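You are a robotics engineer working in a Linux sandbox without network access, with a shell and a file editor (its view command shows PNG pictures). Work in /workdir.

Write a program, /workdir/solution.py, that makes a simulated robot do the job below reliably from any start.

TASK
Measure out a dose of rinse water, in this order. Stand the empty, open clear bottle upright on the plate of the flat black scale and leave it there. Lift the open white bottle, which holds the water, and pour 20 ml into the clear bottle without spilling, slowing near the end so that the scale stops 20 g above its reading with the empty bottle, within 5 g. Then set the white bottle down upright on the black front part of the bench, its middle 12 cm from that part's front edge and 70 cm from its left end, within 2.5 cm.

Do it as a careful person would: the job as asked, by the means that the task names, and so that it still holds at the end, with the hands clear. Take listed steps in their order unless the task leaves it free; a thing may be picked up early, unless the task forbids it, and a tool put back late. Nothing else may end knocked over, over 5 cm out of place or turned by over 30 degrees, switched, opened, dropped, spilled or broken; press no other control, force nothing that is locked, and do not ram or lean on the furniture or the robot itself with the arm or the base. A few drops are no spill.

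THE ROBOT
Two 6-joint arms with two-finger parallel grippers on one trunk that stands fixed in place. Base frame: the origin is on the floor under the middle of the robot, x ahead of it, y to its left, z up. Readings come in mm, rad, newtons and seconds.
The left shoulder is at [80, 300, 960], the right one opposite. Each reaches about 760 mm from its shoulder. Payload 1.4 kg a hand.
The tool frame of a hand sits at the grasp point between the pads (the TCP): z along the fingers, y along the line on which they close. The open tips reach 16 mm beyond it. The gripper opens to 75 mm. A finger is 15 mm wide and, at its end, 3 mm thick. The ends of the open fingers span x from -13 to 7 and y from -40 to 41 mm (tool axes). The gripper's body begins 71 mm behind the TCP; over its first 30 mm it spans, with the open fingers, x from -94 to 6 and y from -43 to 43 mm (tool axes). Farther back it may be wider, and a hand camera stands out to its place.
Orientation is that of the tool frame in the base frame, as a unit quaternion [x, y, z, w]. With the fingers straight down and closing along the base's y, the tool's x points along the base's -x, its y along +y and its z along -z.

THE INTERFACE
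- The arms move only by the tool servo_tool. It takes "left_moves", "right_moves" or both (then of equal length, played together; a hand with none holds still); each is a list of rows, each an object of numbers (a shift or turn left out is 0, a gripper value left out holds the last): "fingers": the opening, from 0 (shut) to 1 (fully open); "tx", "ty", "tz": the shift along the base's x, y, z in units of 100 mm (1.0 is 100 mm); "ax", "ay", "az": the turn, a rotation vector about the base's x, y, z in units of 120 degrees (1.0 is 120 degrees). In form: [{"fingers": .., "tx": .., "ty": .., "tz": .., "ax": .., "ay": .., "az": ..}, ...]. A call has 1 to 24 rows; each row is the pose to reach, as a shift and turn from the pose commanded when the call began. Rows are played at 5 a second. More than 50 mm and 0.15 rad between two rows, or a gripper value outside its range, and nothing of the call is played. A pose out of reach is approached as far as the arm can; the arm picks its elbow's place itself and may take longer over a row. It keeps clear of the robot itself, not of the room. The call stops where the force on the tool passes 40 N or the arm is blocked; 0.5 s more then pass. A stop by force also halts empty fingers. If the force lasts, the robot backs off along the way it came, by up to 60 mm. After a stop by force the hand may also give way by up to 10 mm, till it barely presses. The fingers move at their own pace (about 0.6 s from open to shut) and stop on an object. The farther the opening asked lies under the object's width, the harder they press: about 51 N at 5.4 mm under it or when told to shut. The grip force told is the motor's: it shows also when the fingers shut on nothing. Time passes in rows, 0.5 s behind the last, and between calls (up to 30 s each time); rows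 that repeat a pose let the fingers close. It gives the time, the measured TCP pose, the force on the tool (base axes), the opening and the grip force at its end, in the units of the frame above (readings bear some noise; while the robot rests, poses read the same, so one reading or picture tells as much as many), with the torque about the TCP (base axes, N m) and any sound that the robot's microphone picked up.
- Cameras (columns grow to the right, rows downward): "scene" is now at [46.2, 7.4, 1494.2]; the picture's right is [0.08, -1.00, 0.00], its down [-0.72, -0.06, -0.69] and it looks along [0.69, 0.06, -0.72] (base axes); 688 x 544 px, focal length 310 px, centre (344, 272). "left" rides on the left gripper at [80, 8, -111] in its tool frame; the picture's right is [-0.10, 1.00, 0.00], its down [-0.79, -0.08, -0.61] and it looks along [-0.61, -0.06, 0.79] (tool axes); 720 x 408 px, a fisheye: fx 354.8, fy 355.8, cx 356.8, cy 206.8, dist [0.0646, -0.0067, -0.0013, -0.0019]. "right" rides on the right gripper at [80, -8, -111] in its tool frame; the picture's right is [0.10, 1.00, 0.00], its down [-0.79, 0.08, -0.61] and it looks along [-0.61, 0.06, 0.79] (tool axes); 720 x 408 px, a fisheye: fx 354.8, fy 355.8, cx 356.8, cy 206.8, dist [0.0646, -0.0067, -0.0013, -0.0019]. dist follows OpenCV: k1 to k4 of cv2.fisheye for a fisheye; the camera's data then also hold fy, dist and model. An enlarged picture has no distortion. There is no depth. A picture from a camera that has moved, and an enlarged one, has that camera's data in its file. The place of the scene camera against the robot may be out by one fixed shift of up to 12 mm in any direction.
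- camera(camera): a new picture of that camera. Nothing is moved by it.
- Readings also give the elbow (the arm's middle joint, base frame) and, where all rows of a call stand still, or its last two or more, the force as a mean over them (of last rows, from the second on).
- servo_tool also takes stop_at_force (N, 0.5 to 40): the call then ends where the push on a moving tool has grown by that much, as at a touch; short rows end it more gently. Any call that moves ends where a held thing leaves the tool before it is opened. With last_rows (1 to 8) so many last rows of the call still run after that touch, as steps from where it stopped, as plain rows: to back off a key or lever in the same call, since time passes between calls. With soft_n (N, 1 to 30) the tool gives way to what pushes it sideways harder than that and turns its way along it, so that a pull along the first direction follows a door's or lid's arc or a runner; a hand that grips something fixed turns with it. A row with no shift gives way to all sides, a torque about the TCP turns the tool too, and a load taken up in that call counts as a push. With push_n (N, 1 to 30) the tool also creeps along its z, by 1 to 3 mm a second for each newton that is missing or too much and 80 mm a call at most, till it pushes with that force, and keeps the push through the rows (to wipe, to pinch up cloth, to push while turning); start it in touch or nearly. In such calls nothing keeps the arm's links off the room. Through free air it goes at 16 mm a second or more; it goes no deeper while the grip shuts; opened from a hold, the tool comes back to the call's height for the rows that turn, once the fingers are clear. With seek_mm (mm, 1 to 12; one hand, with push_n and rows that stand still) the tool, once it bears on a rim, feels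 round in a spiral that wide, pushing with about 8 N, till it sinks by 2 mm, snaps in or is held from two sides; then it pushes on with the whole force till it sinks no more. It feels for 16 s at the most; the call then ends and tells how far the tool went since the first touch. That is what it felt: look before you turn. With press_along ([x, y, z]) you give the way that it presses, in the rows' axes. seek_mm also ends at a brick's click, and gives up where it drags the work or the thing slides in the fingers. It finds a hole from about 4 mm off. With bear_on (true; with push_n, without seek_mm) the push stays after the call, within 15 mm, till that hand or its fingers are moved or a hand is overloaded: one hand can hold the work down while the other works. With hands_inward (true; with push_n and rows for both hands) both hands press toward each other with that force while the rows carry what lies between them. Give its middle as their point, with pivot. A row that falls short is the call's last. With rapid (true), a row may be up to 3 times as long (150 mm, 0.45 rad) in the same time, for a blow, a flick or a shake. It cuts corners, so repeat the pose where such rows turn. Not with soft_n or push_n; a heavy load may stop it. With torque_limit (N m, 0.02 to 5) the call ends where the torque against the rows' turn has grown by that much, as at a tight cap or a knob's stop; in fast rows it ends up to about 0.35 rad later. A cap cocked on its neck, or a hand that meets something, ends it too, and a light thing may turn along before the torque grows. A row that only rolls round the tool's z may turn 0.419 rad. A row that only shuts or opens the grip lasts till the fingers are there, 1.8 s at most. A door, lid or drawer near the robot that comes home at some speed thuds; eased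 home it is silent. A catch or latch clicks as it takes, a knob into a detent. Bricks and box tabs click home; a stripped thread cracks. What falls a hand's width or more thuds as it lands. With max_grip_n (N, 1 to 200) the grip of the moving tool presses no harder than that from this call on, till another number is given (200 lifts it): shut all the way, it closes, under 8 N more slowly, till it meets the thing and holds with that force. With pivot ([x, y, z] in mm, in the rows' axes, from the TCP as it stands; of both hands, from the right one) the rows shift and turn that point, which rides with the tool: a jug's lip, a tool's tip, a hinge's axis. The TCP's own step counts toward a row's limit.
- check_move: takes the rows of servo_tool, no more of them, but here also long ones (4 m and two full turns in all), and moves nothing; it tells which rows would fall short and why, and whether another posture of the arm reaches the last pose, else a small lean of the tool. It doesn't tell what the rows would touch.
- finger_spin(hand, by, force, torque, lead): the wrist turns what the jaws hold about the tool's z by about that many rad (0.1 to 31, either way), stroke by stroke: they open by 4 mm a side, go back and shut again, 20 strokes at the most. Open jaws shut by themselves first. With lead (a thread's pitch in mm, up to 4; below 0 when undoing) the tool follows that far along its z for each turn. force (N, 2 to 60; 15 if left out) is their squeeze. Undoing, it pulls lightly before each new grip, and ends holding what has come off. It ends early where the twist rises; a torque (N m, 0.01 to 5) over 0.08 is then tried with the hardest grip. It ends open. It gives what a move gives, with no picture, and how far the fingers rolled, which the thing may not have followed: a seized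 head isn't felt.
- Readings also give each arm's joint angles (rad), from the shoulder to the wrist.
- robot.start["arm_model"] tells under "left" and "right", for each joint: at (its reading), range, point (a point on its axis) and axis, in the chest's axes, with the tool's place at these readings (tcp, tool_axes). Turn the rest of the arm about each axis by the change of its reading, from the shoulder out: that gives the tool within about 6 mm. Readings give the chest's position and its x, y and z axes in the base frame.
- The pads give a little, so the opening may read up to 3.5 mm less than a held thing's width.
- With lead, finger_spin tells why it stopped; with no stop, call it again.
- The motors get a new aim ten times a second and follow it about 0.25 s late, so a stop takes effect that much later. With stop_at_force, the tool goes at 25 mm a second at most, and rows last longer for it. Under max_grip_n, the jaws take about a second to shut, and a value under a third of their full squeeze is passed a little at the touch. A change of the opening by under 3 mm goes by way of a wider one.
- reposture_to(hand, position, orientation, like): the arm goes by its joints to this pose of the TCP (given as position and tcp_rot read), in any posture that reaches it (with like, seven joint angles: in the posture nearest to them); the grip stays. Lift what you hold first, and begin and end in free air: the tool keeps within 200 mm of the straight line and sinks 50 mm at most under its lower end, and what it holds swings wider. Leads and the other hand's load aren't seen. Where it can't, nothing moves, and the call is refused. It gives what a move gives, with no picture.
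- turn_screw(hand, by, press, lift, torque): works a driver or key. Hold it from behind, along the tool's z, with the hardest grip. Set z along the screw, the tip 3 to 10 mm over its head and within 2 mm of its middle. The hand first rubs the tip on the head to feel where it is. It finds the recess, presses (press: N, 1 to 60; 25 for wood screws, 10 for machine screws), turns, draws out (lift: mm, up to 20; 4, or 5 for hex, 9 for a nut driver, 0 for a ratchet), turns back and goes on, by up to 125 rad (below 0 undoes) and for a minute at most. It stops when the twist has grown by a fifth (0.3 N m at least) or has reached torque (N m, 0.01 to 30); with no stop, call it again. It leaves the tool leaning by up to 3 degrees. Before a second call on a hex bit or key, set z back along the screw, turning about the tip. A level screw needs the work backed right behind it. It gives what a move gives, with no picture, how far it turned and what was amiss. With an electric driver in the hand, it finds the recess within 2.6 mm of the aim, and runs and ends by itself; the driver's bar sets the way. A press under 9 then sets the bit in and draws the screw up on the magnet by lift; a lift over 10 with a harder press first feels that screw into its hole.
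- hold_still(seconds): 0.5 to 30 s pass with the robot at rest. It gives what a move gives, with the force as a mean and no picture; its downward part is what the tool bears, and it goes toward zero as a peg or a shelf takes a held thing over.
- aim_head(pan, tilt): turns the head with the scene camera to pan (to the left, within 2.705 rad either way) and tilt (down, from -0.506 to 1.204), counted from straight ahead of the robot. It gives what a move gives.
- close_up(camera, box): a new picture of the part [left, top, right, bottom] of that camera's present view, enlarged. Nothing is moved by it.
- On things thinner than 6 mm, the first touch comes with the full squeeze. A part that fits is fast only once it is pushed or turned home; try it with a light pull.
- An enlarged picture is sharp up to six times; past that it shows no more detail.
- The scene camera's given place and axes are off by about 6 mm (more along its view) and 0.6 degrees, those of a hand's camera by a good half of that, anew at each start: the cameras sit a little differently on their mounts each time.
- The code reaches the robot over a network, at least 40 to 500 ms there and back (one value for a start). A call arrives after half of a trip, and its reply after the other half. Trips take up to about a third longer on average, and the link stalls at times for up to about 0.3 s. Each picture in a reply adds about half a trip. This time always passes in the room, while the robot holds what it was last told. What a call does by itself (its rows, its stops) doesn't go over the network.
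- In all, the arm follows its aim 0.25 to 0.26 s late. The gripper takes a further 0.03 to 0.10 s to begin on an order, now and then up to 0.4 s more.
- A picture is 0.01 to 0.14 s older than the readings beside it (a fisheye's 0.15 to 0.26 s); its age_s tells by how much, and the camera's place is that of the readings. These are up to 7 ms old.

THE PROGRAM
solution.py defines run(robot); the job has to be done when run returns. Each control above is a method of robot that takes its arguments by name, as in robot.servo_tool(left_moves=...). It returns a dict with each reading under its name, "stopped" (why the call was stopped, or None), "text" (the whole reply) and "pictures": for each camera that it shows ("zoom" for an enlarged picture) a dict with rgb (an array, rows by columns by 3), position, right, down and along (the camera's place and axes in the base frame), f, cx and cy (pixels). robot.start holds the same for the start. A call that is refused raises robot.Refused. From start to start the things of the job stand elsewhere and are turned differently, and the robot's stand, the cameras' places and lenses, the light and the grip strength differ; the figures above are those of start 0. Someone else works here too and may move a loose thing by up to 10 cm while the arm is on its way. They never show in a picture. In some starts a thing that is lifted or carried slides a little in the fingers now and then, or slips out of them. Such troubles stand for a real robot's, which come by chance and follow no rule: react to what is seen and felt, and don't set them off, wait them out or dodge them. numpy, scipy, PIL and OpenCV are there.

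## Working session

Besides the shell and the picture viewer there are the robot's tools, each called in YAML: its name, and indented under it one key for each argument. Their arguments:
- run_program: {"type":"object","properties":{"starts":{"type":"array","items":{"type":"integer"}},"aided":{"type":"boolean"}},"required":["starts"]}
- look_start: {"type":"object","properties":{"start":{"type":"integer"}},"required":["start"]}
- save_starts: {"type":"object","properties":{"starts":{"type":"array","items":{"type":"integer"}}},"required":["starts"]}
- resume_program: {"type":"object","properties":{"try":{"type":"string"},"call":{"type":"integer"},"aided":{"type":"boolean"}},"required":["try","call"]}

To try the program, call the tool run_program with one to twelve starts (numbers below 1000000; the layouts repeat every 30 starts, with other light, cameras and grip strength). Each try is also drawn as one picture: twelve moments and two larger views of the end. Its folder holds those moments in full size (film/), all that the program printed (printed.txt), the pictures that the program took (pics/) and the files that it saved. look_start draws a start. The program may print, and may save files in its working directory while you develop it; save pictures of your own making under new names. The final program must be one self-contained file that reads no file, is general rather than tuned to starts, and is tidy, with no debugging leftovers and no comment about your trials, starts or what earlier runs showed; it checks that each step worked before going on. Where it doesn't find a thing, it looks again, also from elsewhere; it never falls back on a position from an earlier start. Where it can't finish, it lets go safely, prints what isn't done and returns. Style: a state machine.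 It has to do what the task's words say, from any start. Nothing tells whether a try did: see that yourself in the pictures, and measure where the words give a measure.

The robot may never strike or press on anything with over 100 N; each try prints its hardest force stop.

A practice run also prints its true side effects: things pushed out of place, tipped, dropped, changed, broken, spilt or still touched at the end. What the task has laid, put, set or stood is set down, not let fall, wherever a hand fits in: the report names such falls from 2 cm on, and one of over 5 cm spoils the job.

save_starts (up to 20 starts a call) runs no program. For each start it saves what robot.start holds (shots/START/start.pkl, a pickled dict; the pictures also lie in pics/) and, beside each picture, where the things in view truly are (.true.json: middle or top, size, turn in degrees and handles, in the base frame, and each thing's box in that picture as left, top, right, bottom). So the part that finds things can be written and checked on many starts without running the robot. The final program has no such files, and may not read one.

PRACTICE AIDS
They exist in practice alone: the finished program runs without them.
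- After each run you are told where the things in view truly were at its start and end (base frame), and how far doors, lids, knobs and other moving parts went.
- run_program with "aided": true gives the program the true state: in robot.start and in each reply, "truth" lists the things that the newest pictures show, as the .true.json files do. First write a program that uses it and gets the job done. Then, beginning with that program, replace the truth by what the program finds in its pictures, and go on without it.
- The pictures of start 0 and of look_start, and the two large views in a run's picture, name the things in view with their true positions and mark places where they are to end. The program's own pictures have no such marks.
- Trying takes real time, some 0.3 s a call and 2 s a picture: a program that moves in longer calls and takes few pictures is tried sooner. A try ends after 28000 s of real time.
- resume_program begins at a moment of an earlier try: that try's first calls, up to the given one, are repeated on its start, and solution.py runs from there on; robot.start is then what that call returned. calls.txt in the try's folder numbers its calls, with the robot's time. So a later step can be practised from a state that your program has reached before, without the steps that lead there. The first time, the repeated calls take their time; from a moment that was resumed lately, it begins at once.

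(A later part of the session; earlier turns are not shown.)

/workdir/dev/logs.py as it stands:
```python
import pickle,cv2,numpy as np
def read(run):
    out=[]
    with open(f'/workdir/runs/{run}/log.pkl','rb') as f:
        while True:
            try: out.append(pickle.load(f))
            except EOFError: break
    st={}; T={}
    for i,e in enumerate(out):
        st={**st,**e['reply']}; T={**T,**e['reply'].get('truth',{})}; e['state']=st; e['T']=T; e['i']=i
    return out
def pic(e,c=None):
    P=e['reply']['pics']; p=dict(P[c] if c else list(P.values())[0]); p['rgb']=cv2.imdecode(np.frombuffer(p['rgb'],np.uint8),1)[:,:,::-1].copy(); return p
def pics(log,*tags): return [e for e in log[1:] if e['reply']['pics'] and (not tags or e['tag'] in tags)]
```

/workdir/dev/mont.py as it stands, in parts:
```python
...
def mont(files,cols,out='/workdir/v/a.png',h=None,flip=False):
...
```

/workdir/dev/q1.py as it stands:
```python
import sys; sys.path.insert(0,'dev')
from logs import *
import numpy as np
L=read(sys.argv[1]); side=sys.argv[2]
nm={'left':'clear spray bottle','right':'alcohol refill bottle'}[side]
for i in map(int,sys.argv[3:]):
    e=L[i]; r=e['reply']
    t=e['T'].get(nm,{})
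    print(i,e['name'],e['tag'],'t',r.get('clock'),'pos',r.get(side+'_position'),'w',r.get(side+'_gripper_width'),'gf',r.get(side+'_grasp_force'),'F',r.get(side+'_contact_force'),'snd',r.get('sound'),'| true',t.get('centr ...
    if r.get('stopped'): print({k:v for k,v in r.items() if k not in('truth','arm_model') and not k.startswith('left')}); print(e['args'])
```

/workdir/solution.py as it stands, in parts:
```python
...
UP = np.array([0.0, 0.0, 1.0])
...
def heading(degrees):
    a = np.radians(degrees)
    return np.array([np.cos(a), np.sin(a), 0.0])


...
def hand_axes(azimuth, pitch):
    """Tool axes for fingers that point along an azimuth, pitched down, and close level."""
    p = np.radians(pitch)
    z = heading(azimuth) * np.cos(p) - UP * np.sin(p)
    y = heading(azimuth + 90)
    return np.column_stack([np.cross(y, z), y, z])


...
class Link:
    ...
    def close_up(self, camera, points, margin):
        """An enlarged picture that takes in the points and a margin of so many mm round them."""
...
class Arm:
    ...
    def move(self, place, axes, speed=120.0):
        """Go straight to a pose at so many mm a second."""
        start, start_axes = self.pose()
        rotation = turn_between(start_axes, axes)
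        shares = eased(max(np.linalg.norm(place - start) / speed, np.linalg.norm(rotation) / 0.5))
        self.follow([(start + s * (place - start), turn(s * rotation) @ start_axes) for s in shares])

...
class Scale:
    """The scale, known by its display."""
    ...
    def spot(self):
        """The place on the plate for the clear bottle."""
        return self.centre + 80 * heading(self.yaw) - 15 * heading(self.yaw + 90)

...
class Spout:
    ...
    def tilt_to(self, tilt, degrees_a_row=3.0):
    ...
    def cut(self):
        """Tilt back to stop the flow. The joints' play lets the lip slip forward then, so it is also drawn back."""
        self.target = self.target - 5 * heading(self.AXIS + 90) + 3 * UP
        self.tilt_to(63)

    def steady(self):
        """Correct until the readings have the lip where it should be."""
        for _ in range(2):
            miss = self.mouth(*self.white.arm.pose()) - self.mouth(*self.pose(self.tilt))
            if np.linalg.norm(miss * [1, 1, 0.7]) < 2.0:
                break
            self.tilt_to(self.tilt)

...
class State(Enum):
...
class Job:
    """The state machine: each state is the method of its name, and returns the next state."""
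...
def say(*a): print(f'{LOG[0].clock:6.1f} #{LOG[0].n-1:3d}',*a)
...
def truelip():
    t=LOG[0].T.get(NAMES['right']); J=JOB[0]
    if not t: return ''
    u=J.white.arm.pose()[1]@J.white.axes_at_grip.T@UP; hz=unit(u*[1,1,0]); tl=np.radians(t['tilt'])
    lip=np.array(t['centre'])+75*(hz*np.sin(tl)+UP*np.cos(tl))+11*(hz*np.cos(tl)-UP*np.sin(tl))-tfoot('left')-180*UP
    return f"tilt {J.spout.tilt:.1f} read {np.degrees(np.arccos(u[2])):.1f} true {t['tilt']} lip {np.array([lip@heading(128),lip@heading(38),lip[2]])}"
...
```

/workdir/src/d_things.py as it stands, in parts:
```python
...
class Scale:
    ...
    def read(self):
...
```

View /workdir/v/a.png

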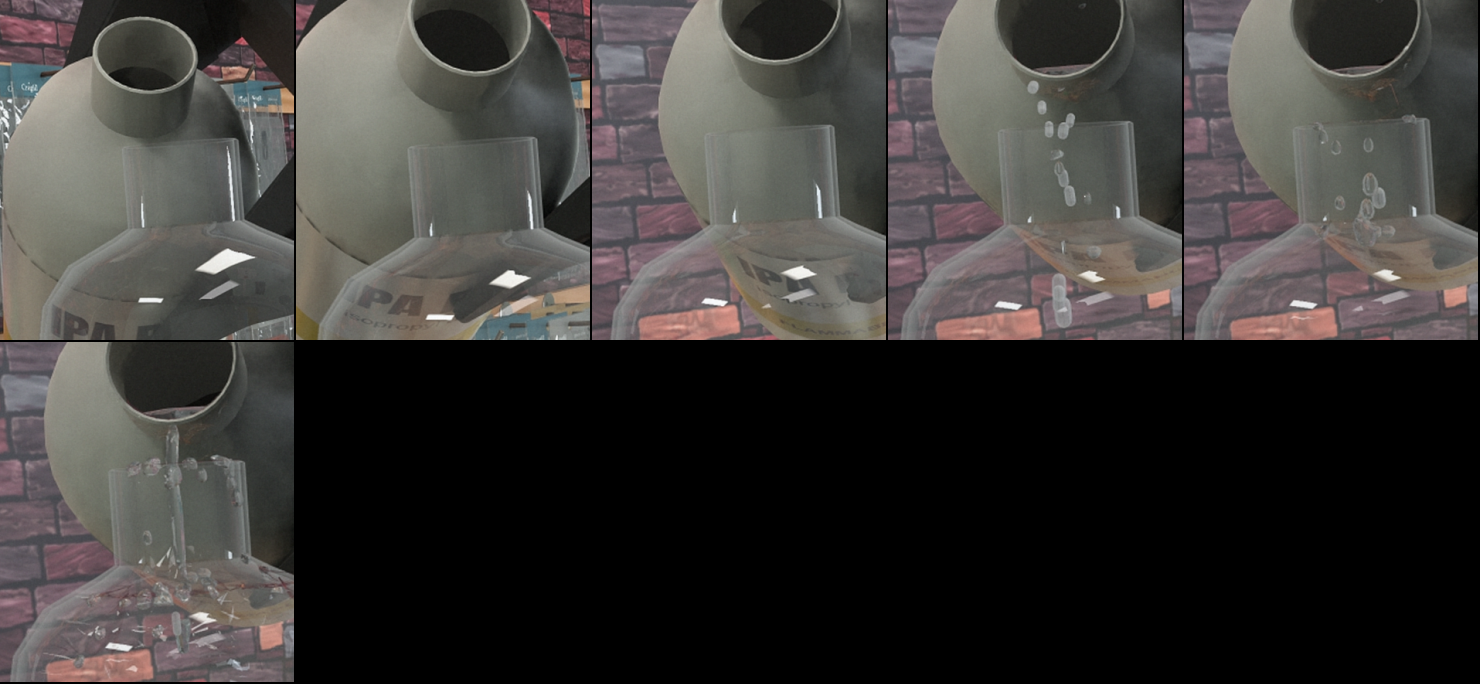

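View /workdir/v/b.png

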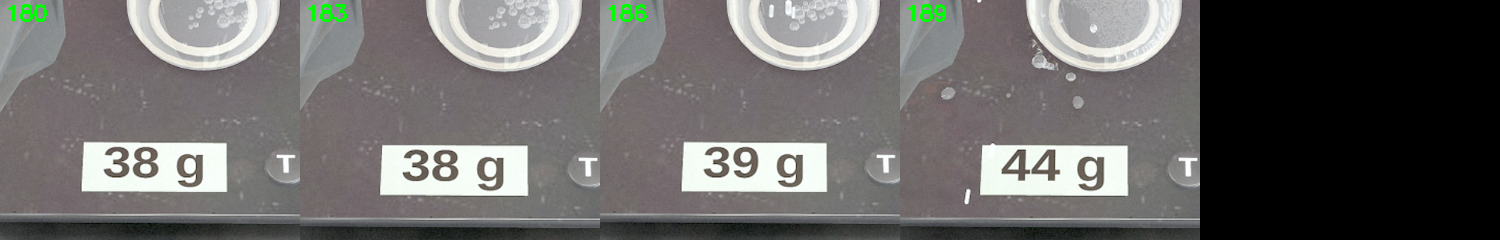

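```bash
cd /workdir; cat > dev/s4.py <<'E'
from V import *
L=read(sys.argv[1]); ims=[]
for i in map(int,sys.argv[2:]):
    im=pic(L[i])['rgb'][::-1,::-1,::-1][150:560,200:520]; ims.append(cv2.resize((255*(im/255)**.8).astype(np.uint8),None,fx=1.55,fy=1.55,interpolation=cv2.INTER_CUBIC))
cv2.imwrite('v/a.png',np.hstack(ims))
E
python dev/s4.py 018_start28 185 188 193; python dev/q1.py 018_start28 right 183 184 186 187 189 190 191 192 194; sed -n 180,200p runs/018_start28/calls.txt | cut -c1-200
```

```text
183 close_up read t None pos None w None gf None F None snd None | true [628.0, -55.0, 963.0] 78 None
184 servo_tool tilt_to t 232.7 pos [621.3, -51.7, 978.9] w 66.2 gf 32.3 F [1.0, 0.0, -1.4] snd None | true [629.0, -54.0, 964.0] 78 None
186 close_up read t None pos None w None gf None F None snd None | true [629.0, -54.0, 964.0] 78 None
187 servo_tool tilt_to t 235.4 pos [621.1, -52.4, 979.1] w 66.2 gf 32.2 F [4.1, 2.2, -2.4] snd None | true [629.0, -55.0, 964.0] 79 None
189 close_up read t None pos None w None gf None F None snd None | true [629.0, -55.0, 964.0] 79 None
190 hold_still wait t 238.8 pos [621.0, -52.4, 978.7] w 66.2 gf 32.7 F [1.3, 0.6, -1.8] snd None | true [629.0, -55.0, 964.0] 79 None
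191 close_up read t None pos None w None gf None F None snd None | true [629.0, -55.0, 964.0] 79 None
192 servo_tool tilt_to t 239.9 pos [621.7, -53.2, 980.5] w 66.2 gf 32.1 F [1.7, 0.3, -3.1] snd None | true [629.0, -55.0, 965.0] 80 None
194 close_up read t None pos None w None gf None F None snd None | true [629.0, -55.0, 965.0] 80 None
180 228.4 s close_up
181 229.5 s servo_tool
182 229.6 s close_up
183 231.6 s close_up
184 232.7 s servo_tool
185 232.8 s close_up
186 234.3 s close_up
187 235.4 s servo_tool
188 235.5 s close_up
189 237.6 s close_up
190 238.8 s hold_still
191 238.8 s close_up
192 239.9 s servo_tool
193 240.0 s close_up
194 241.8 s close_up
195 243.0 s hold_still
196 243.0 s close_up
197 244.1 s servo_tool
198 244.2 s close_up
199 245.4 s hold_still
200 245.5 s close_up
```

View /workdir/v/a.png

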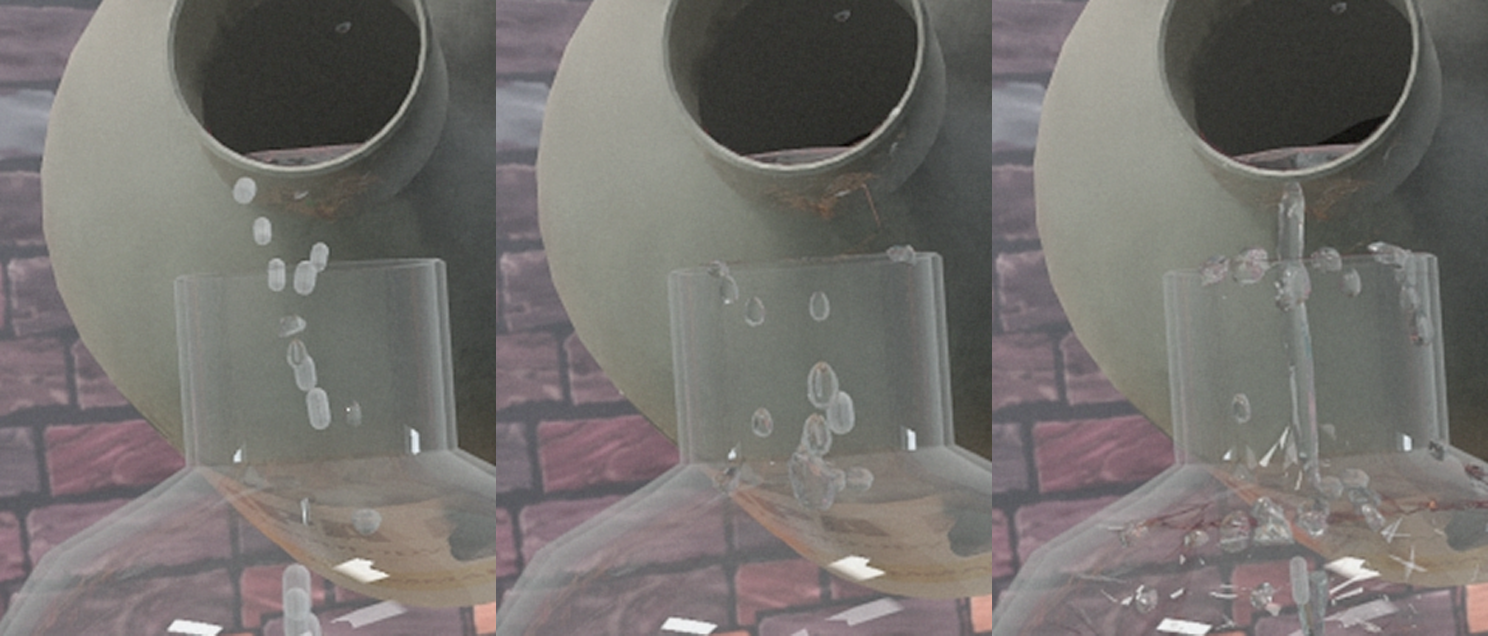

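```bash
cd /workdir; cat > dev/q20.py <<'E'
import re,sys,glob,numpy as np
for f in sorted(glob.glob('/workdir/runs/01[4789]_start*/printed.txt')+glob.glob('/workdir/runs/02*_start*/printed.txt')):
    if len(sys.argv)>1 and not any(a in f for a in sys.argv[1:]): continue
    rows=[]; on=False
    for l in open(f):
        if ' POUR [' in l: on=True
        if ' WEIGH [' in l or 'RECOVER' in l:
            if rows: break
        m=re.match(r'\s*([\d.]+) #\s*(\d+)\s+grams (\d+) tilt ([\d.]+) read ([\d.]+) true (\d+) lip \[(.*)\]',l)
        if m and on: rows.append([float(x) for x in m.groups()[:6]]+[float(x) for x in m.group(7).split()])
    if not rows: continue
    R=np.array(rows); k=max(np.argmax(R[:,2]>38)-1,0); R=R[k:]
    print(f.split('/')[3],'u %.1f (%.1f..%.1f) v %.1f h %.1f'%(R[:,6].mean(),R[:,6].min(),R[:,6].max(),R[:,7].mean(),R[:,8].mean()),'true',R[0,5],'cmd',R[0,3])
    print('    ',' '.join('%.1f:%d%s'%(r[0]-R[0,0],r[2]-38,'^' if i+1<len(R) and R[i+1,3]>r[3] else '') for i,r in enumerate(R)))
E
python dev/q20.py; cat dev/q3.py
```

```text
014_start5 u 2.8 (1.7..3.6) v 0.4 h 11.6 true 77.0 cmd 78.5
     0.0:0^ 4.1:3 8.3:4^ 9.9:4 14.0:4^ 15.6:12 19.5:13^ 21.1:14 22.7:16 24.4:18 26.0:19 27.6:20
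014_start6 u 3.6 (2.6..4.3) v -1.6 h 11.4 true 77.0 cmd 77.0
     0.0:0^ 4.7:5 9.3:6^ 11.2:8 15.1:8^ 17.1:12 21.6:13^ 23.3:14 25.2:16 27.1:17^ 28.8:18 30.7:19 32.5:20
014_start7 u 3.4 (2.7..4.1) v 2.2 h 10.2 true 77.0 cmd 77.5
     0.0:0^ 5.0:1^ 9.4:3 13.9:3^ 18.2:8^ 25.0:11^ 29.3:15^ 33.5:18 35.4:20
014_start9 u 2.5 (1.2..3.4) v 3.1 h 11.1 true 77.0 cmd 78.5
     0.0:0^ 3.1:2^ 6.7:3 9.9:3^ 11.1:3 14.8:3^ 16.0:9 19.6:11^ 20.9:12 22.3:13 23.6:14^ 24.9:16 26.2:21
017_start10 u 1.2 (0.7..2.1) v -0.9 h 12.1 true 78.0 cmd 77.0
     0.0:0^ 3.7:3 7.1:4^ 8.3:6 11.8:7^ 13.0:13 16.4:15^ 17.6:16 18.9:17 20.2:18 21.5:18^ 22.7:18 23.9:19 25.2:19^ 26.4:20
017_start11 u 0.7 (-0.1..1.4) v -2.2 h 11.4 true 77.0 cmd 76.0
     0.0:0^ 4.2:2^ 8.5:7 12.9:9^ 14.6:12 19.1:14^ 20.8:15 22.7:16 24.6:17^ 26.3:18 28.1:19 30.0:20
017_start12 u 2.2 (1.1..3.3) v 1.9 h 10.1 true 77.0 cmd 78.5
     0.0:0^ 3.9:2^ 8.2:5 12.4:4^ 16.3:10 20.6:12^ 22.3:13 24.0:14 25.7:16^ 27.3:17 28.9:18 30.6:17^ 32.2:20
017_start13 u 2.6 (2.2..2.8) v 4.1 h 11.6 true 77.0 cmd 80.0
     0.0:0^ 4.9:2^ 9.4:4 14.2:4^ 16.2:6 20.5:8^ 22.5:11 26.5:12^ 28.4:14 30.4:17 32.4:19 34.4:20
017_start14 u 1.3 (1.1..1.9) v 1.4 h 10.9 true 78.0 cmd 78.5
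     0.0:0^ 4.5:6 8.8:8^ 11.8:11 15.9:13^ 17.6:13 19.4:14 21.3:16 23.1:17^ 24.8:17 26.7:18 28.6:19 30.4:20
017_start15 u -2.4 (-2.5..-2.2) v 4.9 h 16.1 true 69.0 cmd 72.0
     0.0:0^ 1.3:0
017_start16 u 1.2 (0.5..2.0) v -3.0 h 10.9 true 78.0 cmd 77.0
     0.0:0^ 4.5:3 9.3:3^ 11.3:7 16.1:8^ 18.1:13 23.1:14^ 25.0:17 27.0:20
017_start17 u 0.9 (0.3..2.2) v 0.5 h 11.3 true 78.0 cmd 78.5
     0.0:0^ 7.4:3^ 11.9:6 16.4:7^ 18.3:10 23.1:12^ 25.1:14 27.1:15 29.1:17 31.1:18^ 33.0:20
018_start18 u 1.3 (0.5..1.9) v 1.8 h 10.4 true 78.0 cmd 79.0
     0.0:0^ 3.0:2^ 6.2:7 9.3:8^ 10.5:13 13.2:14^ 14.4:12 15.6:17 16.9:20
018_start19 u 0.1 (-0.2..1.2) v 2.8 h 12.4 true 78.0 cmd 79.5
     0.0:0^ 4.4:7 8.2:9^ 12.5:13^ 16.7:14 18.7:16 20.6:18 22.5:20
018_start20 u 1.5 (0.8..2.2) v -0.3 h 10.8 true 77.0 cmd 77.5
     0.0:0^ 3.5:1^ 6.7:3 10.4:3^ 11.8:5 15.4:4^ 16.8:9 19.9:12^ 21.3:13 22.7:15 24.2:16 25.7:17^ 27.1:19 28.6:19 30.0:20
018_start21 u 2.2 (1.3..2.7) v 2.0 h 11.6 true 78.0 cmd 80.0
     0.0:0^ 3.1:3 6.3:3^ 8.4:6 11.8:7^ 13.2:9 16.0:10^ 17.2:11 18.4:12 19.7:13^ 20.9:15 22.2:18 23.4:21
018_start22 u 2.0 (1.3..3.4) v 2.9 h 10.8 true 77.0 cmd 79.0
     0.0:0^ 3.1:1^ 6.6:2^ 10.1:3 13.3:4^ 14.6:11 18.0:12^ 19.6:14 21.0:15 22.3:16^ 23.6:18 25.0:19 26.3:20
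018_start23 u 1.3 (0.6..2.5) v 3.1 h 11.5 true 77.0 cmd 78.0
     0.0:0^ 4.8:1^ 8.4:3 11.8:3^ 13.1:6 16.9:8^ 18.2:12 21.7:13^ 24.1:17 25.5:19
018_start24 u 1.1 (0.7..2.1) v -0.7 h 10.6 true 77.0 cmd 77.5
     0.0:0^ 3.5:2^ 7.8:6 11.6:7^ 12.9:10 16.3:11^ 17.6:12 19.0:13 20.4:13^ 21.6:13 23.0:17 24.4:19
018_start26 u 1.4 (1.3..1.4) v -2.5 h 10.7 true 78.0 cmd 78.5
     0.0:0^ 4.5:9 9.2:12^ 11.4:14 13.6:18 15.9:20
018_start27 u 2.3 (1.4..2.9) v 3.8 h 10.2 true 78.0 cmd 80.0
     0.0:0^ 3.0:4 6.2:5^ 7.4:9 10.9:10^ 12.0:11 13.3:13 14.6:14^ 15.8:14 17.1:16 18.3:17 19.6:18 20.9:19 22.2:20
018_start28 u 1.3 (1.0..1.7) v 6.1 h 9.3 true 78.0 cmd 81.0
     0.0:0^ 3.2:1^ 5.9:6 9.3:6^ 10.4:9 13.5:10^ 14.6:11 15.9:13 17.2:15
018_start29 u 1.8 (1.0..2.1) v 2.2 h 10.4 true 77.0 cmd 78.0
     0.0:0^ 4.3:1^ 7.6:1^ 12.5:7 16.2:7^ 17.4:11 20.6:12^ 21.8:13 23.0:16 24.2:17 25.5:18 26.8:19 28.0:20
from V import *
ims=[]
for run in sys.argv[1:]:
    L=read(run)
    e=[e for e in L if e['tag']=='look_for' and e['reply']['pics']][-2]
    p=Picture(pic(e)); ims.append(cv2.resize((255*(p.rgb[130:540,150:560,::-1]/255)**.6).astype(np.uint8),(380,380)))
    cv2.putText(ims[-1],run,(5,20),0,.7,(0,255,0),2)
while len(ims)%4: ims.append(ims[0]*0)
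cv2.imwrite('v/a.png',np.vstack([np.hstack(ims[i:i+4]) for i in range(0,len(ims),4)]))
```

```bash
cd /workdir; python dev/q3.py 018_start18 018_start19 018_start20 018_start21 018_start22 018_start23 018_start24 018_start26 018_start27 018_start28 018_start29 017_start13; cat dev/x_replay.py dev/x_e2.py
```

```text
class Replay:
    """gives the logged replies of an earlier try up to a call, then the live robot"""
    def __init__(s,robot,run,n):
        s.r=robot; s.Refused=robot.Refused; s.log=[]
        with open(f'/workdir/runs/{run}/log.pkl','rb') as f:
            while len(s.log)<=n: s.log.append(pickle.load(f))
        s.start=s.next('start')
    def next(s,name):
        e=s.log.pop(0); assert e['name']==name,(e['name'],name); r=dict(e['reply']); r['truth']=list(r['truth'].values())
        r['pictures']={c:{**p,'rgb':cv2.imdecode(np.frombuffer(p['rgb'],np.uint8),1)[:,:,::-1].copy()} for c,p in r.pop('pics').items()}
        return r
    def __getattr__(s,name):
        return lambda **k: s.next(name) if s.log else getattr(s.r,name)(**k)
_run,_say=run,say
def run(robot):
    global say
    R=Replay(robot,*REPLAY); say=lambda *a: None if R.log else _say(*a)
    _run(R)
REPLAY=('014_start6',78)
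_pour=Job.pour
def pour(self):
    self.spout.SHORT=(120,70,32,9,5,2,2.5,2.5)
    return _pour(self)
Job.pour=pour
def place_white(self):
    self.link.close_up('scene',self.scale.spot(),130); return State.DONE
Job.place_white=place_white
```

View /workdir/v/a.png

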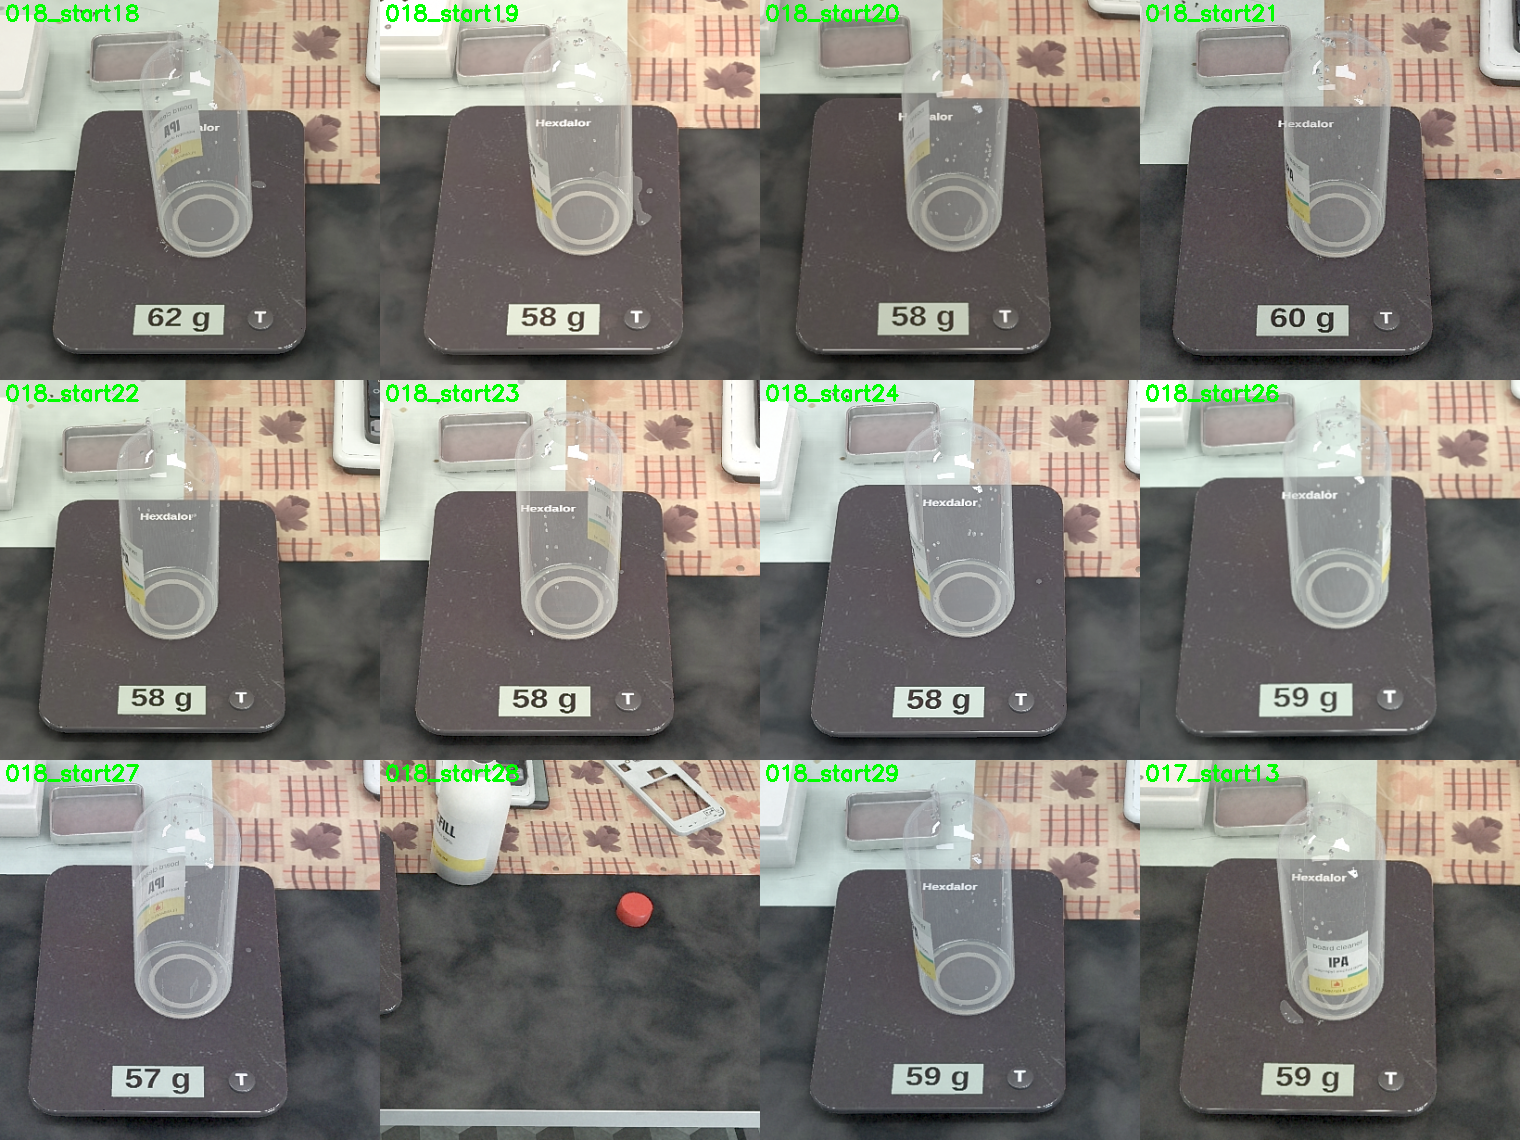

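```bash
cd /workdir; cat > dev/x_e3.py <<'E'
REPLAY=('018_start28',183)
class Go(Exception): pass
_read=Scale.read
def read(self):
    r=_read(self)
    if LOG[0].n==REPLAY[1]+1: raise Go()
    return r
Scale.read=read
_pour=Job.pour
def film(self,seconds):
    c=self.clear; mouth=c.foot+c.offset+c.shape.height*UP
    t0=self.link.readings['clock']
    for k in range(int(seconds/0.3)):
        self.link.close_up('left',[mouth-15*UP,mouth+10*UP],28); time.sleep(0.15)
def pour(self):
    try: return _pour(self)
    except Go: pass
    s=self.spout
    c=self.clear; mouth=c.foot+c.offset+c.shape.height*UP
    c.arm.move(mouth-145*heading(-30)-15*UP,hand_axes(-30,41))
    c.arm.move(mouth-145*heading(12)-15*UP,hand_axes(12,41))
    film(self,0.7)
    for k in range(4):
        s.tilt_to(s.tilt+0.5); s.steady(); say('step',truelip())
        film(self,2.8)
    s.cut(); film(self,0.7)
    c.arm.move(mouth-145*heading(-57)-15*UP,hand_axes(-57,41))
    self.link.close_up('scene',self.scale.spot(),130); return State.DONE
Job.pour=pour
E
cat runs/018_start28/solution.py dev/x_replay.py dev/x_e3.py > solution.py
```

```text
(no output)
```

resume_program:
  try: "018_start28"
  call: 183
  aided: true

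```text
start 28: the program ran to its end; ended at 286 s after 49 calls; force stops 0; side effects: refill bottle tipped; refill bottle is still touched; picture: runs/019_start28/film.png
truly, at the start (base frame, mm): clear spray bottle middle [557.0, 248.0, 850.0], turned 79.0 degrees; parcel scale pan top [603.0, 20.0, 778.0], turned -90.0 degrees; alcohol refill bottle middle [609.0, -177.0, 835.0], turned -99.0 degrees; repair bench top [840.0, -90.0, 760.0], turned -90.0 degrees; red refill cap middle [600.0, -300.0, 768.0], turned -90.0 degrees; parcel scale tare button middle [499.0, -35.0, 779.0], slid to -0.0 (shut 0.0, open 2.0); spray button middle [676.0, 478.0, 776.0], slid to -0.0 (shut 0.0, open 5.0); parcel scale middle [585.0, 20.0, 769.0], turned -90.0 degrees; red socket switch middle [750.0, 253.0, 798.0], turned to -12.0 degrees (shut -12.0, open 12.0); white spray head middle [777.0, 509.0, 776.0], turned -73.0 degrees; white phone frame middle [777.0, -369.0, 764.0], turned -63.0 degrees; steel screw tray middle [760.0, 70.0, 766.0], turned -86.0 degrees
truly, at the end (base frame, mm): clear spray bottle middle [578.0, 0.0, 868.0], turned 45.0 degrees; parcel scale pan top [603.0, 20.0, 778.0], turned -90.0 degrees; alcohol refill bottle middle [635.0, -61.0, 953.0], turned -22.0 degrees; repair bench top [840.0, -90.0, 760.0], turned -90.0 degrees; parcel scale middle [585.0, 20.0, 769.0], turned -90.0 degrees; parcel scale tare button middle [499.0, -35.0, 779.0], slid to -0.0 (shut 0.0, open 2.0); steel screw tray middle [760.0, 70.0, 766.0], turned -86.0 degrees; large phone battery middle [832.0, -179.0, 783.0], turned -93.0 degrees; white tablet middle [839.0, -174.0, 773.0], turned -95.0 degrees; opened smartphone middle [843.0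, -181.0, 782.0], turned -93.0 degrees; red refill cap middle [600.0, -300.0, 768.0], turned -90.0 degrees; black tablet middle [852.0, -184.0, 764.0], turned -93.0 degrees; white phone frame middle [777.0, -369.0, 764.0], turned -63.0 degrees; purple wire middle [974.0, 6.0, 762.0]; spray button middle [676.0, 478.0, 776.0], slid to -0.0 (shut 0.0, open 5.0); stripped donor phone middle [950.0, 150.0, 763.0], turned -15.0 degrees
truly, parts that move: parcel scale tare button slides from 0 (shut) to 2 (open) mm: -0 at the start, -0 to -0 on the way, -0 at the end; spray button slides from 0 (shut) to 5 (open) mm: -0 at the start, -0 to -0 on the way, -0 at the end; red socket switch turns from -12 (shut) to 12 (open) degrees: -12 at the start, -12 to -12 on the way, -12 at the end
   !! 71 servo_tool stopped in row 5 (right hand): the held thing left the tool; the commanded pose is now the measured one [('stopped in row 5 (right hand)', 'the held thing left the tool; the commanded pose is now the measured one')]
BRING: the right arm was stopped: stopped in row 5 (right hand): the held thing left the tool; the commanded pose is now the measured one
 229.5 #183   grams 38 tilt 81.0 read 81.0 true 78 lip [1.5 5.6 9.8]
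   !! 185 servo_tool None [('left hand out of reach, approached as far as the arm can', 'row 7 (row 7: the arm would meet the other arm; short by 5.0 mm and 0.035 rad)')]
 266.3 #188 step tilt 81.5 read 81.8 true 78 lip [1.7 6.9 9.8]
 270.1 #198 step tilt 82.0 read 82.3 true 79 lip [ 0.4  7.3 10.5]
   !! 208 servo_tool None [('right hand out of reach, approached as far as the arm can', 'row 1 (row 1: the arm would meet the other arm; short by 4.0 mm and 0.017 rad)')]
 273.7 #208 step tilt 82.5 read 82.3 true 79 lip [ 0.4  7.3 10.5]
 277.7 #218 step tilt 83.0 read 82.3 true 79 lip [ 0.4  7.3 10.5]
Poured 0 g; the white bottle stands 152 mm from its goal.
Not done: the dose is not within its tolerance.
 286.3 #232 END [728 s]
```

```bash
cd /workdir; cat > dev/s5.py <<'E'
from V import *
import glob
fs=sorted(glob.glob(f'/workdir/runs/{sys.argv[1]}/pics/*_zoom.png')); a,b=int(sys.argv[2]),int(sys.argv[3])
ims=[]
for f in fs[a:b]:
    im=cv2.imread(f)[::-1,::-1]; h,w=im.shape[:2]
    im=im[int(h*.15):int(h*.8),int(w*.2):int(w*.85)]
    im=cv2.resize((255*(im/255)**.8).astype(np.uint8),(250,int(250*im.shape[0]/im.shape[1])),interpolation=cv2.INTER_AREA); cv2.putText(im,f.split('/')[-1][:3],(5,20),0,.7,(0,255,0),2); ims.append(im)
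ims=[cv2.resize(i,ims[0].shape[1::-1]) for i in ims]
while len(ims)%6: ims.append(ims[0]*0)
cv2.imwrite('v/a.png',np.vstack([np.hstack(ims[i:i+6]) for i in range(0,len(ims),6)])); print(len(fs))
E
python dev/s5.py 019_start28 0 24; ls runs/019_start28/pics | head -20
```

```text
42
213_zoom.json
213_zoom.png
217_zoom.json
217_zoom.png
218_zoom.json
218_zoom.png
220_zoom.json
220_zoom.png
221_zoom.json
221_zoom.png
222_zoom.json
222_zoom.png
223_zoom.json
223_zoom.png
224_zoom.json
224_zoom.png
225_zoom.json
225_zoom.png
226_zoom.json
226_zoom.png
```

View /workdir/v/a.png

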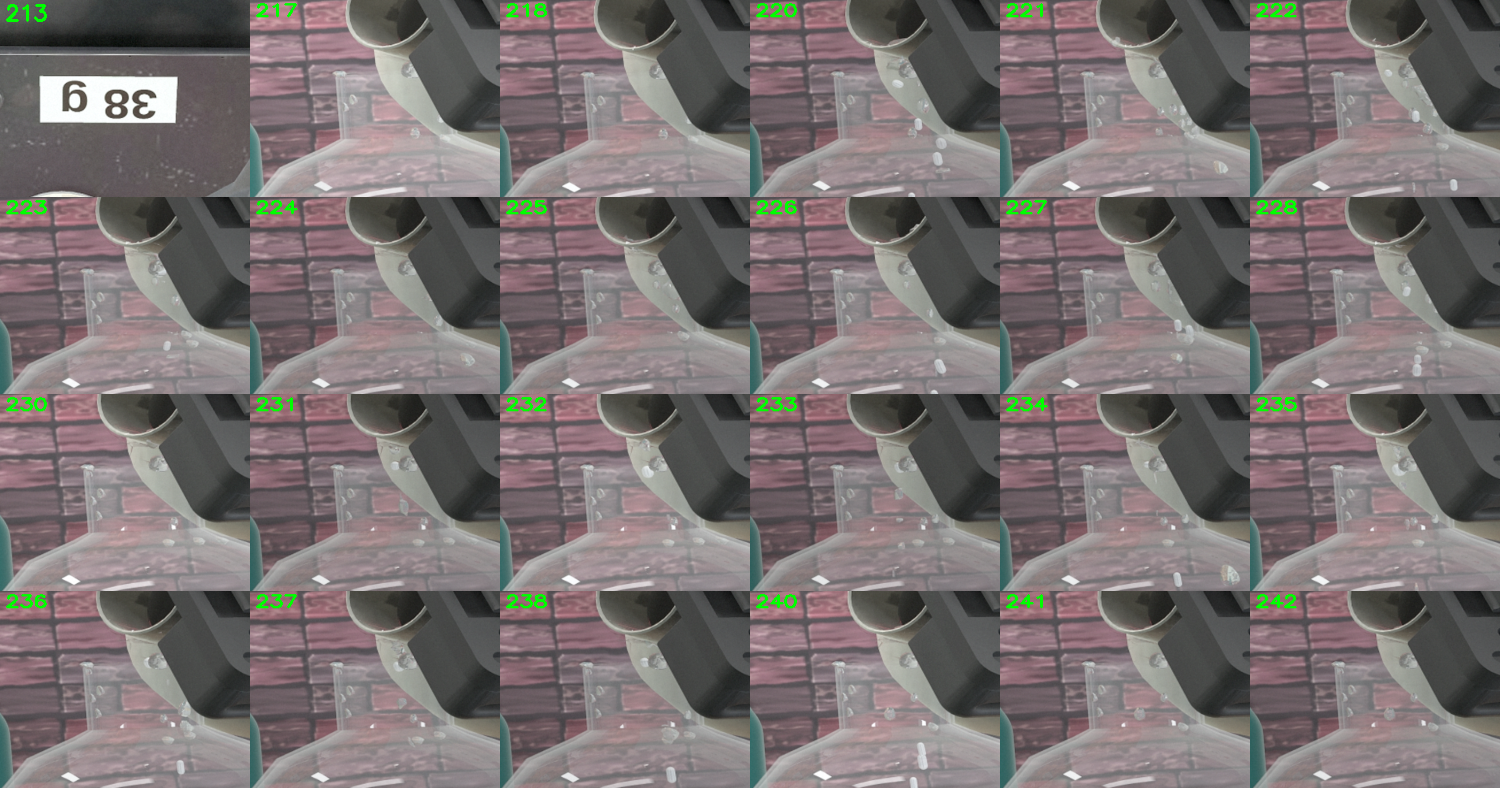

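```bash
cd /workdir; cat > dev/s6.py <<'E'
from V import *
L=read('018_start28')
a=[pic(L[i])['rgb'][::-1,::-1,::-1] for i in (188,193)]; b=[pic(L[i])['rgb'][:,:,::-1] for i in (189,191)]
print([x.shape for x in a+b])
mont([np.ascontiguousarray((255*(x/255)**.75).astype(np.uint8)) for x in a+b],2,h=600,out='/workdir/v/a.png')
E
python dev/s6.py; ls runs/018_start28/film
```

```text
[(720, 720, 3), (720, 720, 3), (544, 688, 3), (544, 688, 3)]
00_0s.png
01_36s.png
02_71s.png
03_111s.png
04_154s.png
05_217s.png
06_288s.png
07_377s.png
08_500s.png
09_558s.png
10_645s.png
11_692s.png
```

View /workdir/v/a.png

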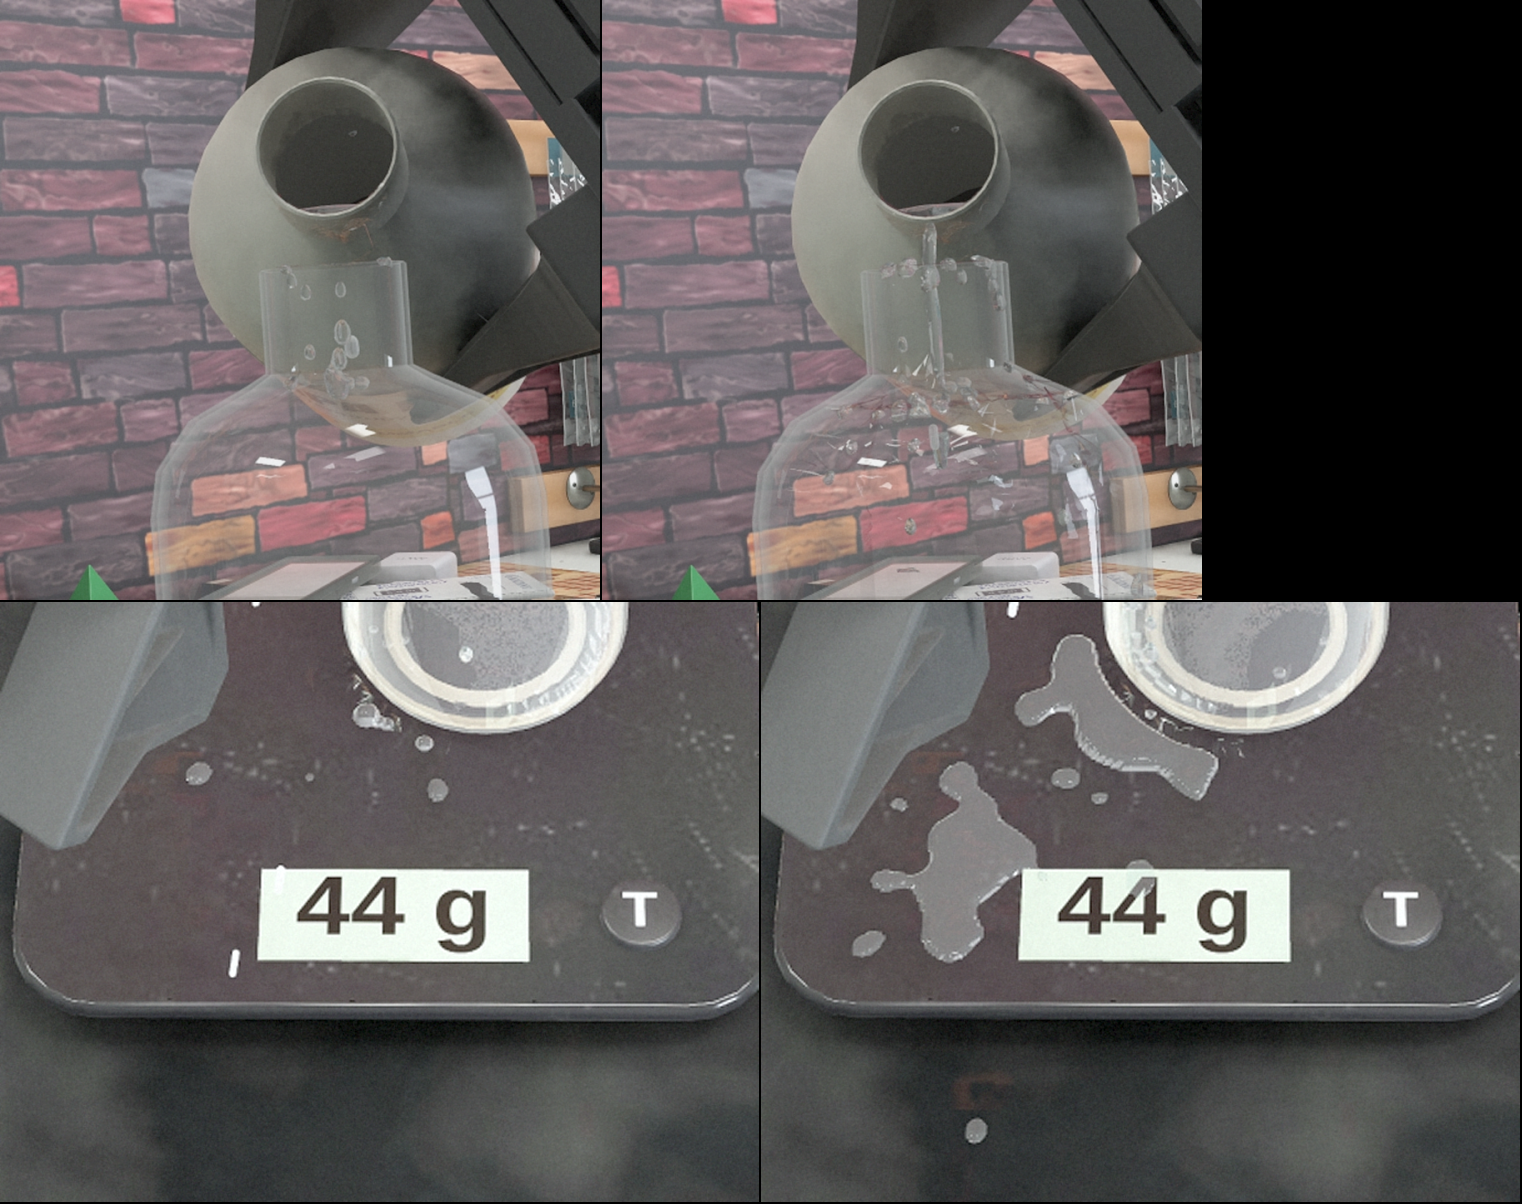

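```bash
cd /workdir; cat dev/rec.py | head -50; cat dev/mock.py | head -30; ls dev
```

```text
"""replay a logged try with given sources, and store the inputs and results of all fits"""
import sys,pickle,io,contextlib,os
os.chdir('/tmp')
run=sys.argv[1]; src=open(sys.argv[2]).read()
G={}; exec(src.split('# ---- dev')[0],G)
exec('import pickle\n'+open('/workdir/dev/x_replay.py').read().split('_run,_say')[0],G)
n=0
with open(f'/workdir/runs/{run}/log.pkl','rb') as f:
    while True:
        try: pickle.load(f); n+=1
        except EOFError: break
class Dead:
    class Refused(Exception): pass
R=G['Replay'](Dead,run,n-1)
_next=R.next
def nxt(name):
    while R.log[0]['tag']=='_td': R.log.pop(0)
    return _next(name)
R.next=nxt
out=[]; old=G['Shape'].fit
def fit(s,p,foot,up,fr,c,f):
    r=old(s,p,foot,up,fr,c,f); name=[k for k in('CLEAR_BOTTLE','WHITE_BOTTLE','WHITE_MOUTH') if G[k] is s][0]
    out.append(dict(i=n-1-len(R.log),who=sys._getframe(1).f_code.co_name,shape=name,origin=p.origin,axes=p.axes,seen=G['np'].packbits(p.seen>0),args=(foot,up,fr,c,f),r=r)); return r
G['Shape'].fit=fit
of=G['find_fingers']
def ff(p,place,axes):
    r=of(p,place,axes); out.append(dict(i=n-1-len(R.log),who='fingers',origin=p.origin,axes=p.axes,args=(place,axes),r=r)); return r
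G['find_fingers']=ff
try: G['run'](R)
except Exception as e: print('ended',repr(e),len(R.log))
pickle.dump(out,open(f'/workdir/runs/{run}/fits.pkl','wb')); print(run,len(out))
"""logic and reach test: frictionless arms with a random skew, vision replaced by truth seen through the believed cameras"""
import sys,pickle,json,numpy as np,os,io,contextlib
sys.path.insert(0,'/workdir/dev')
from scipy.spatial.transform import Rotation as Rot
np.set_printoptions(precision=1,suppress=True,linewidth=200)
UP=np.array([0,0,1.])
class Mock:
    class Refused(Exception): pass
    def __init__(s,n,G,seed,move=0):
        s.G=G; s.rng=rng=np.random.default_rng(seed*100+n); s.start=pickle.load(open(f'/workdir/shots/{n}/start.pkl','rb'))
        T={t['name']:t for t in json.load(open(f'/workdir/shots/{n}/pics/000_scene.true.json'))['things']}
        s.B={h:[np.array([*T[k]['centre'][:2],760.]),UP.copy()] for h,k in(('left','clear spray bottle'),('right','alcohol refill bottle'))}
        s.disp=np.array(T['parcel scale pan']['top'])-[98,0,0]; s.goal=np.array(T['repair bench']['top'])+[-330,-100,0]
        s.L=G['Link'](s); s.A=s.L.arms; s.q={h:a.joints() for h,a in s.A.items()}; s.w={'left':75,'right':75}; s.held={}
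        s.skew={h:Rot.from_rotvec(np.radians(rng.uniform(2,6))*G['unit'](rng.normal(size=3))).as_matrix() for h in s.q}
        s.off={h:rng.normal(0,5,3) for h in s.q}; s.shift=rng.normal(0,4,3); s.clock=0; s.water=0; s.cmd=dict(s.q); s.notes=[]; s.lip=[]; s.gap=1e9; s.pics=0; s.move=move; s.moved=set(); s.miss=0
        inv=G['Arm'].inverse; fol=G['Arm'].follow
        def follow(a,poses,weight=None):
            q=a.joints()
            for p in poses: q,m=inv(a,*p,q); s.miss=max(s.miss,m); (m>4) and s.notes.append(f'miss {a.side} {m:.0f} at {p[0]}')
            return fol(a,poses,None)
        G['Arm'].follow=follow; G['Arm'].FRICTION=np.zeros(6); G['Arm'].FRICTION_PER_REACH=np.zeros(6)
        def fit(sh,pic,foot,up,fr,c,f):
            o,ax=s.cam; b=s.B['left' if sh is G['CLEAR_BOTTLE'] else 'right']; F,U=b
            if sh is G['WHITE_MOUTH']: F=F+150*U
            M=pic.axes.T@ax; F=pic.origin+M@(F-o); U=M@U; s.clock+=.8
            if s.last=='scene': F=pic.on_level(pic.project(F),foot[2]); U=UP
            if not pic.contains(pic.project(F+sh.height*.9*U)): s.notes.append(f'out of view {s.last} {sh.height}')
            lim=2.4*np.linalg.norm(np.array(fr)[:,:3]+np.cross(np.array(fr)[:,3:],foot-pic.origin),axis=1).max()+6
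            if np.linalg.norm(F-foot)>lim*1.3: return foot,up,.1
V.py
disp1.py
disp2.py
e1.py
e2.py
e3.py
e4.py
e5.py
f1.py
f2.py
f3.py
f4.py
f5.py
f6.py
fing.py
g1.py
g2.py
g3.py
g4.py
g5.py
g6.py
j1.py
k2.py
k3.py
k4.py
kin.py
lib0.py
logs.py
mock.py
mont.py
p1.py
p2.py
p3.py
p4.py
p5.py
pics.py
q1.py
q10.py
q11.py
q12.py
q13.py
q14.py
q2.py
q20.py
q3.py
q4.py
q5.py
q6.py
q7.py
q8.py
q9.py
r1.py
rec.py
refit.py
s1.py
s2.py
s3.py
s4.py
s5.py
s6.py
show1.py
sol014.py
t_ocr.py
tips.py
top.py
x_e1.py
x_e2.py
x_e3.py
x_job1.py
x_log.py
x_replay.py
```

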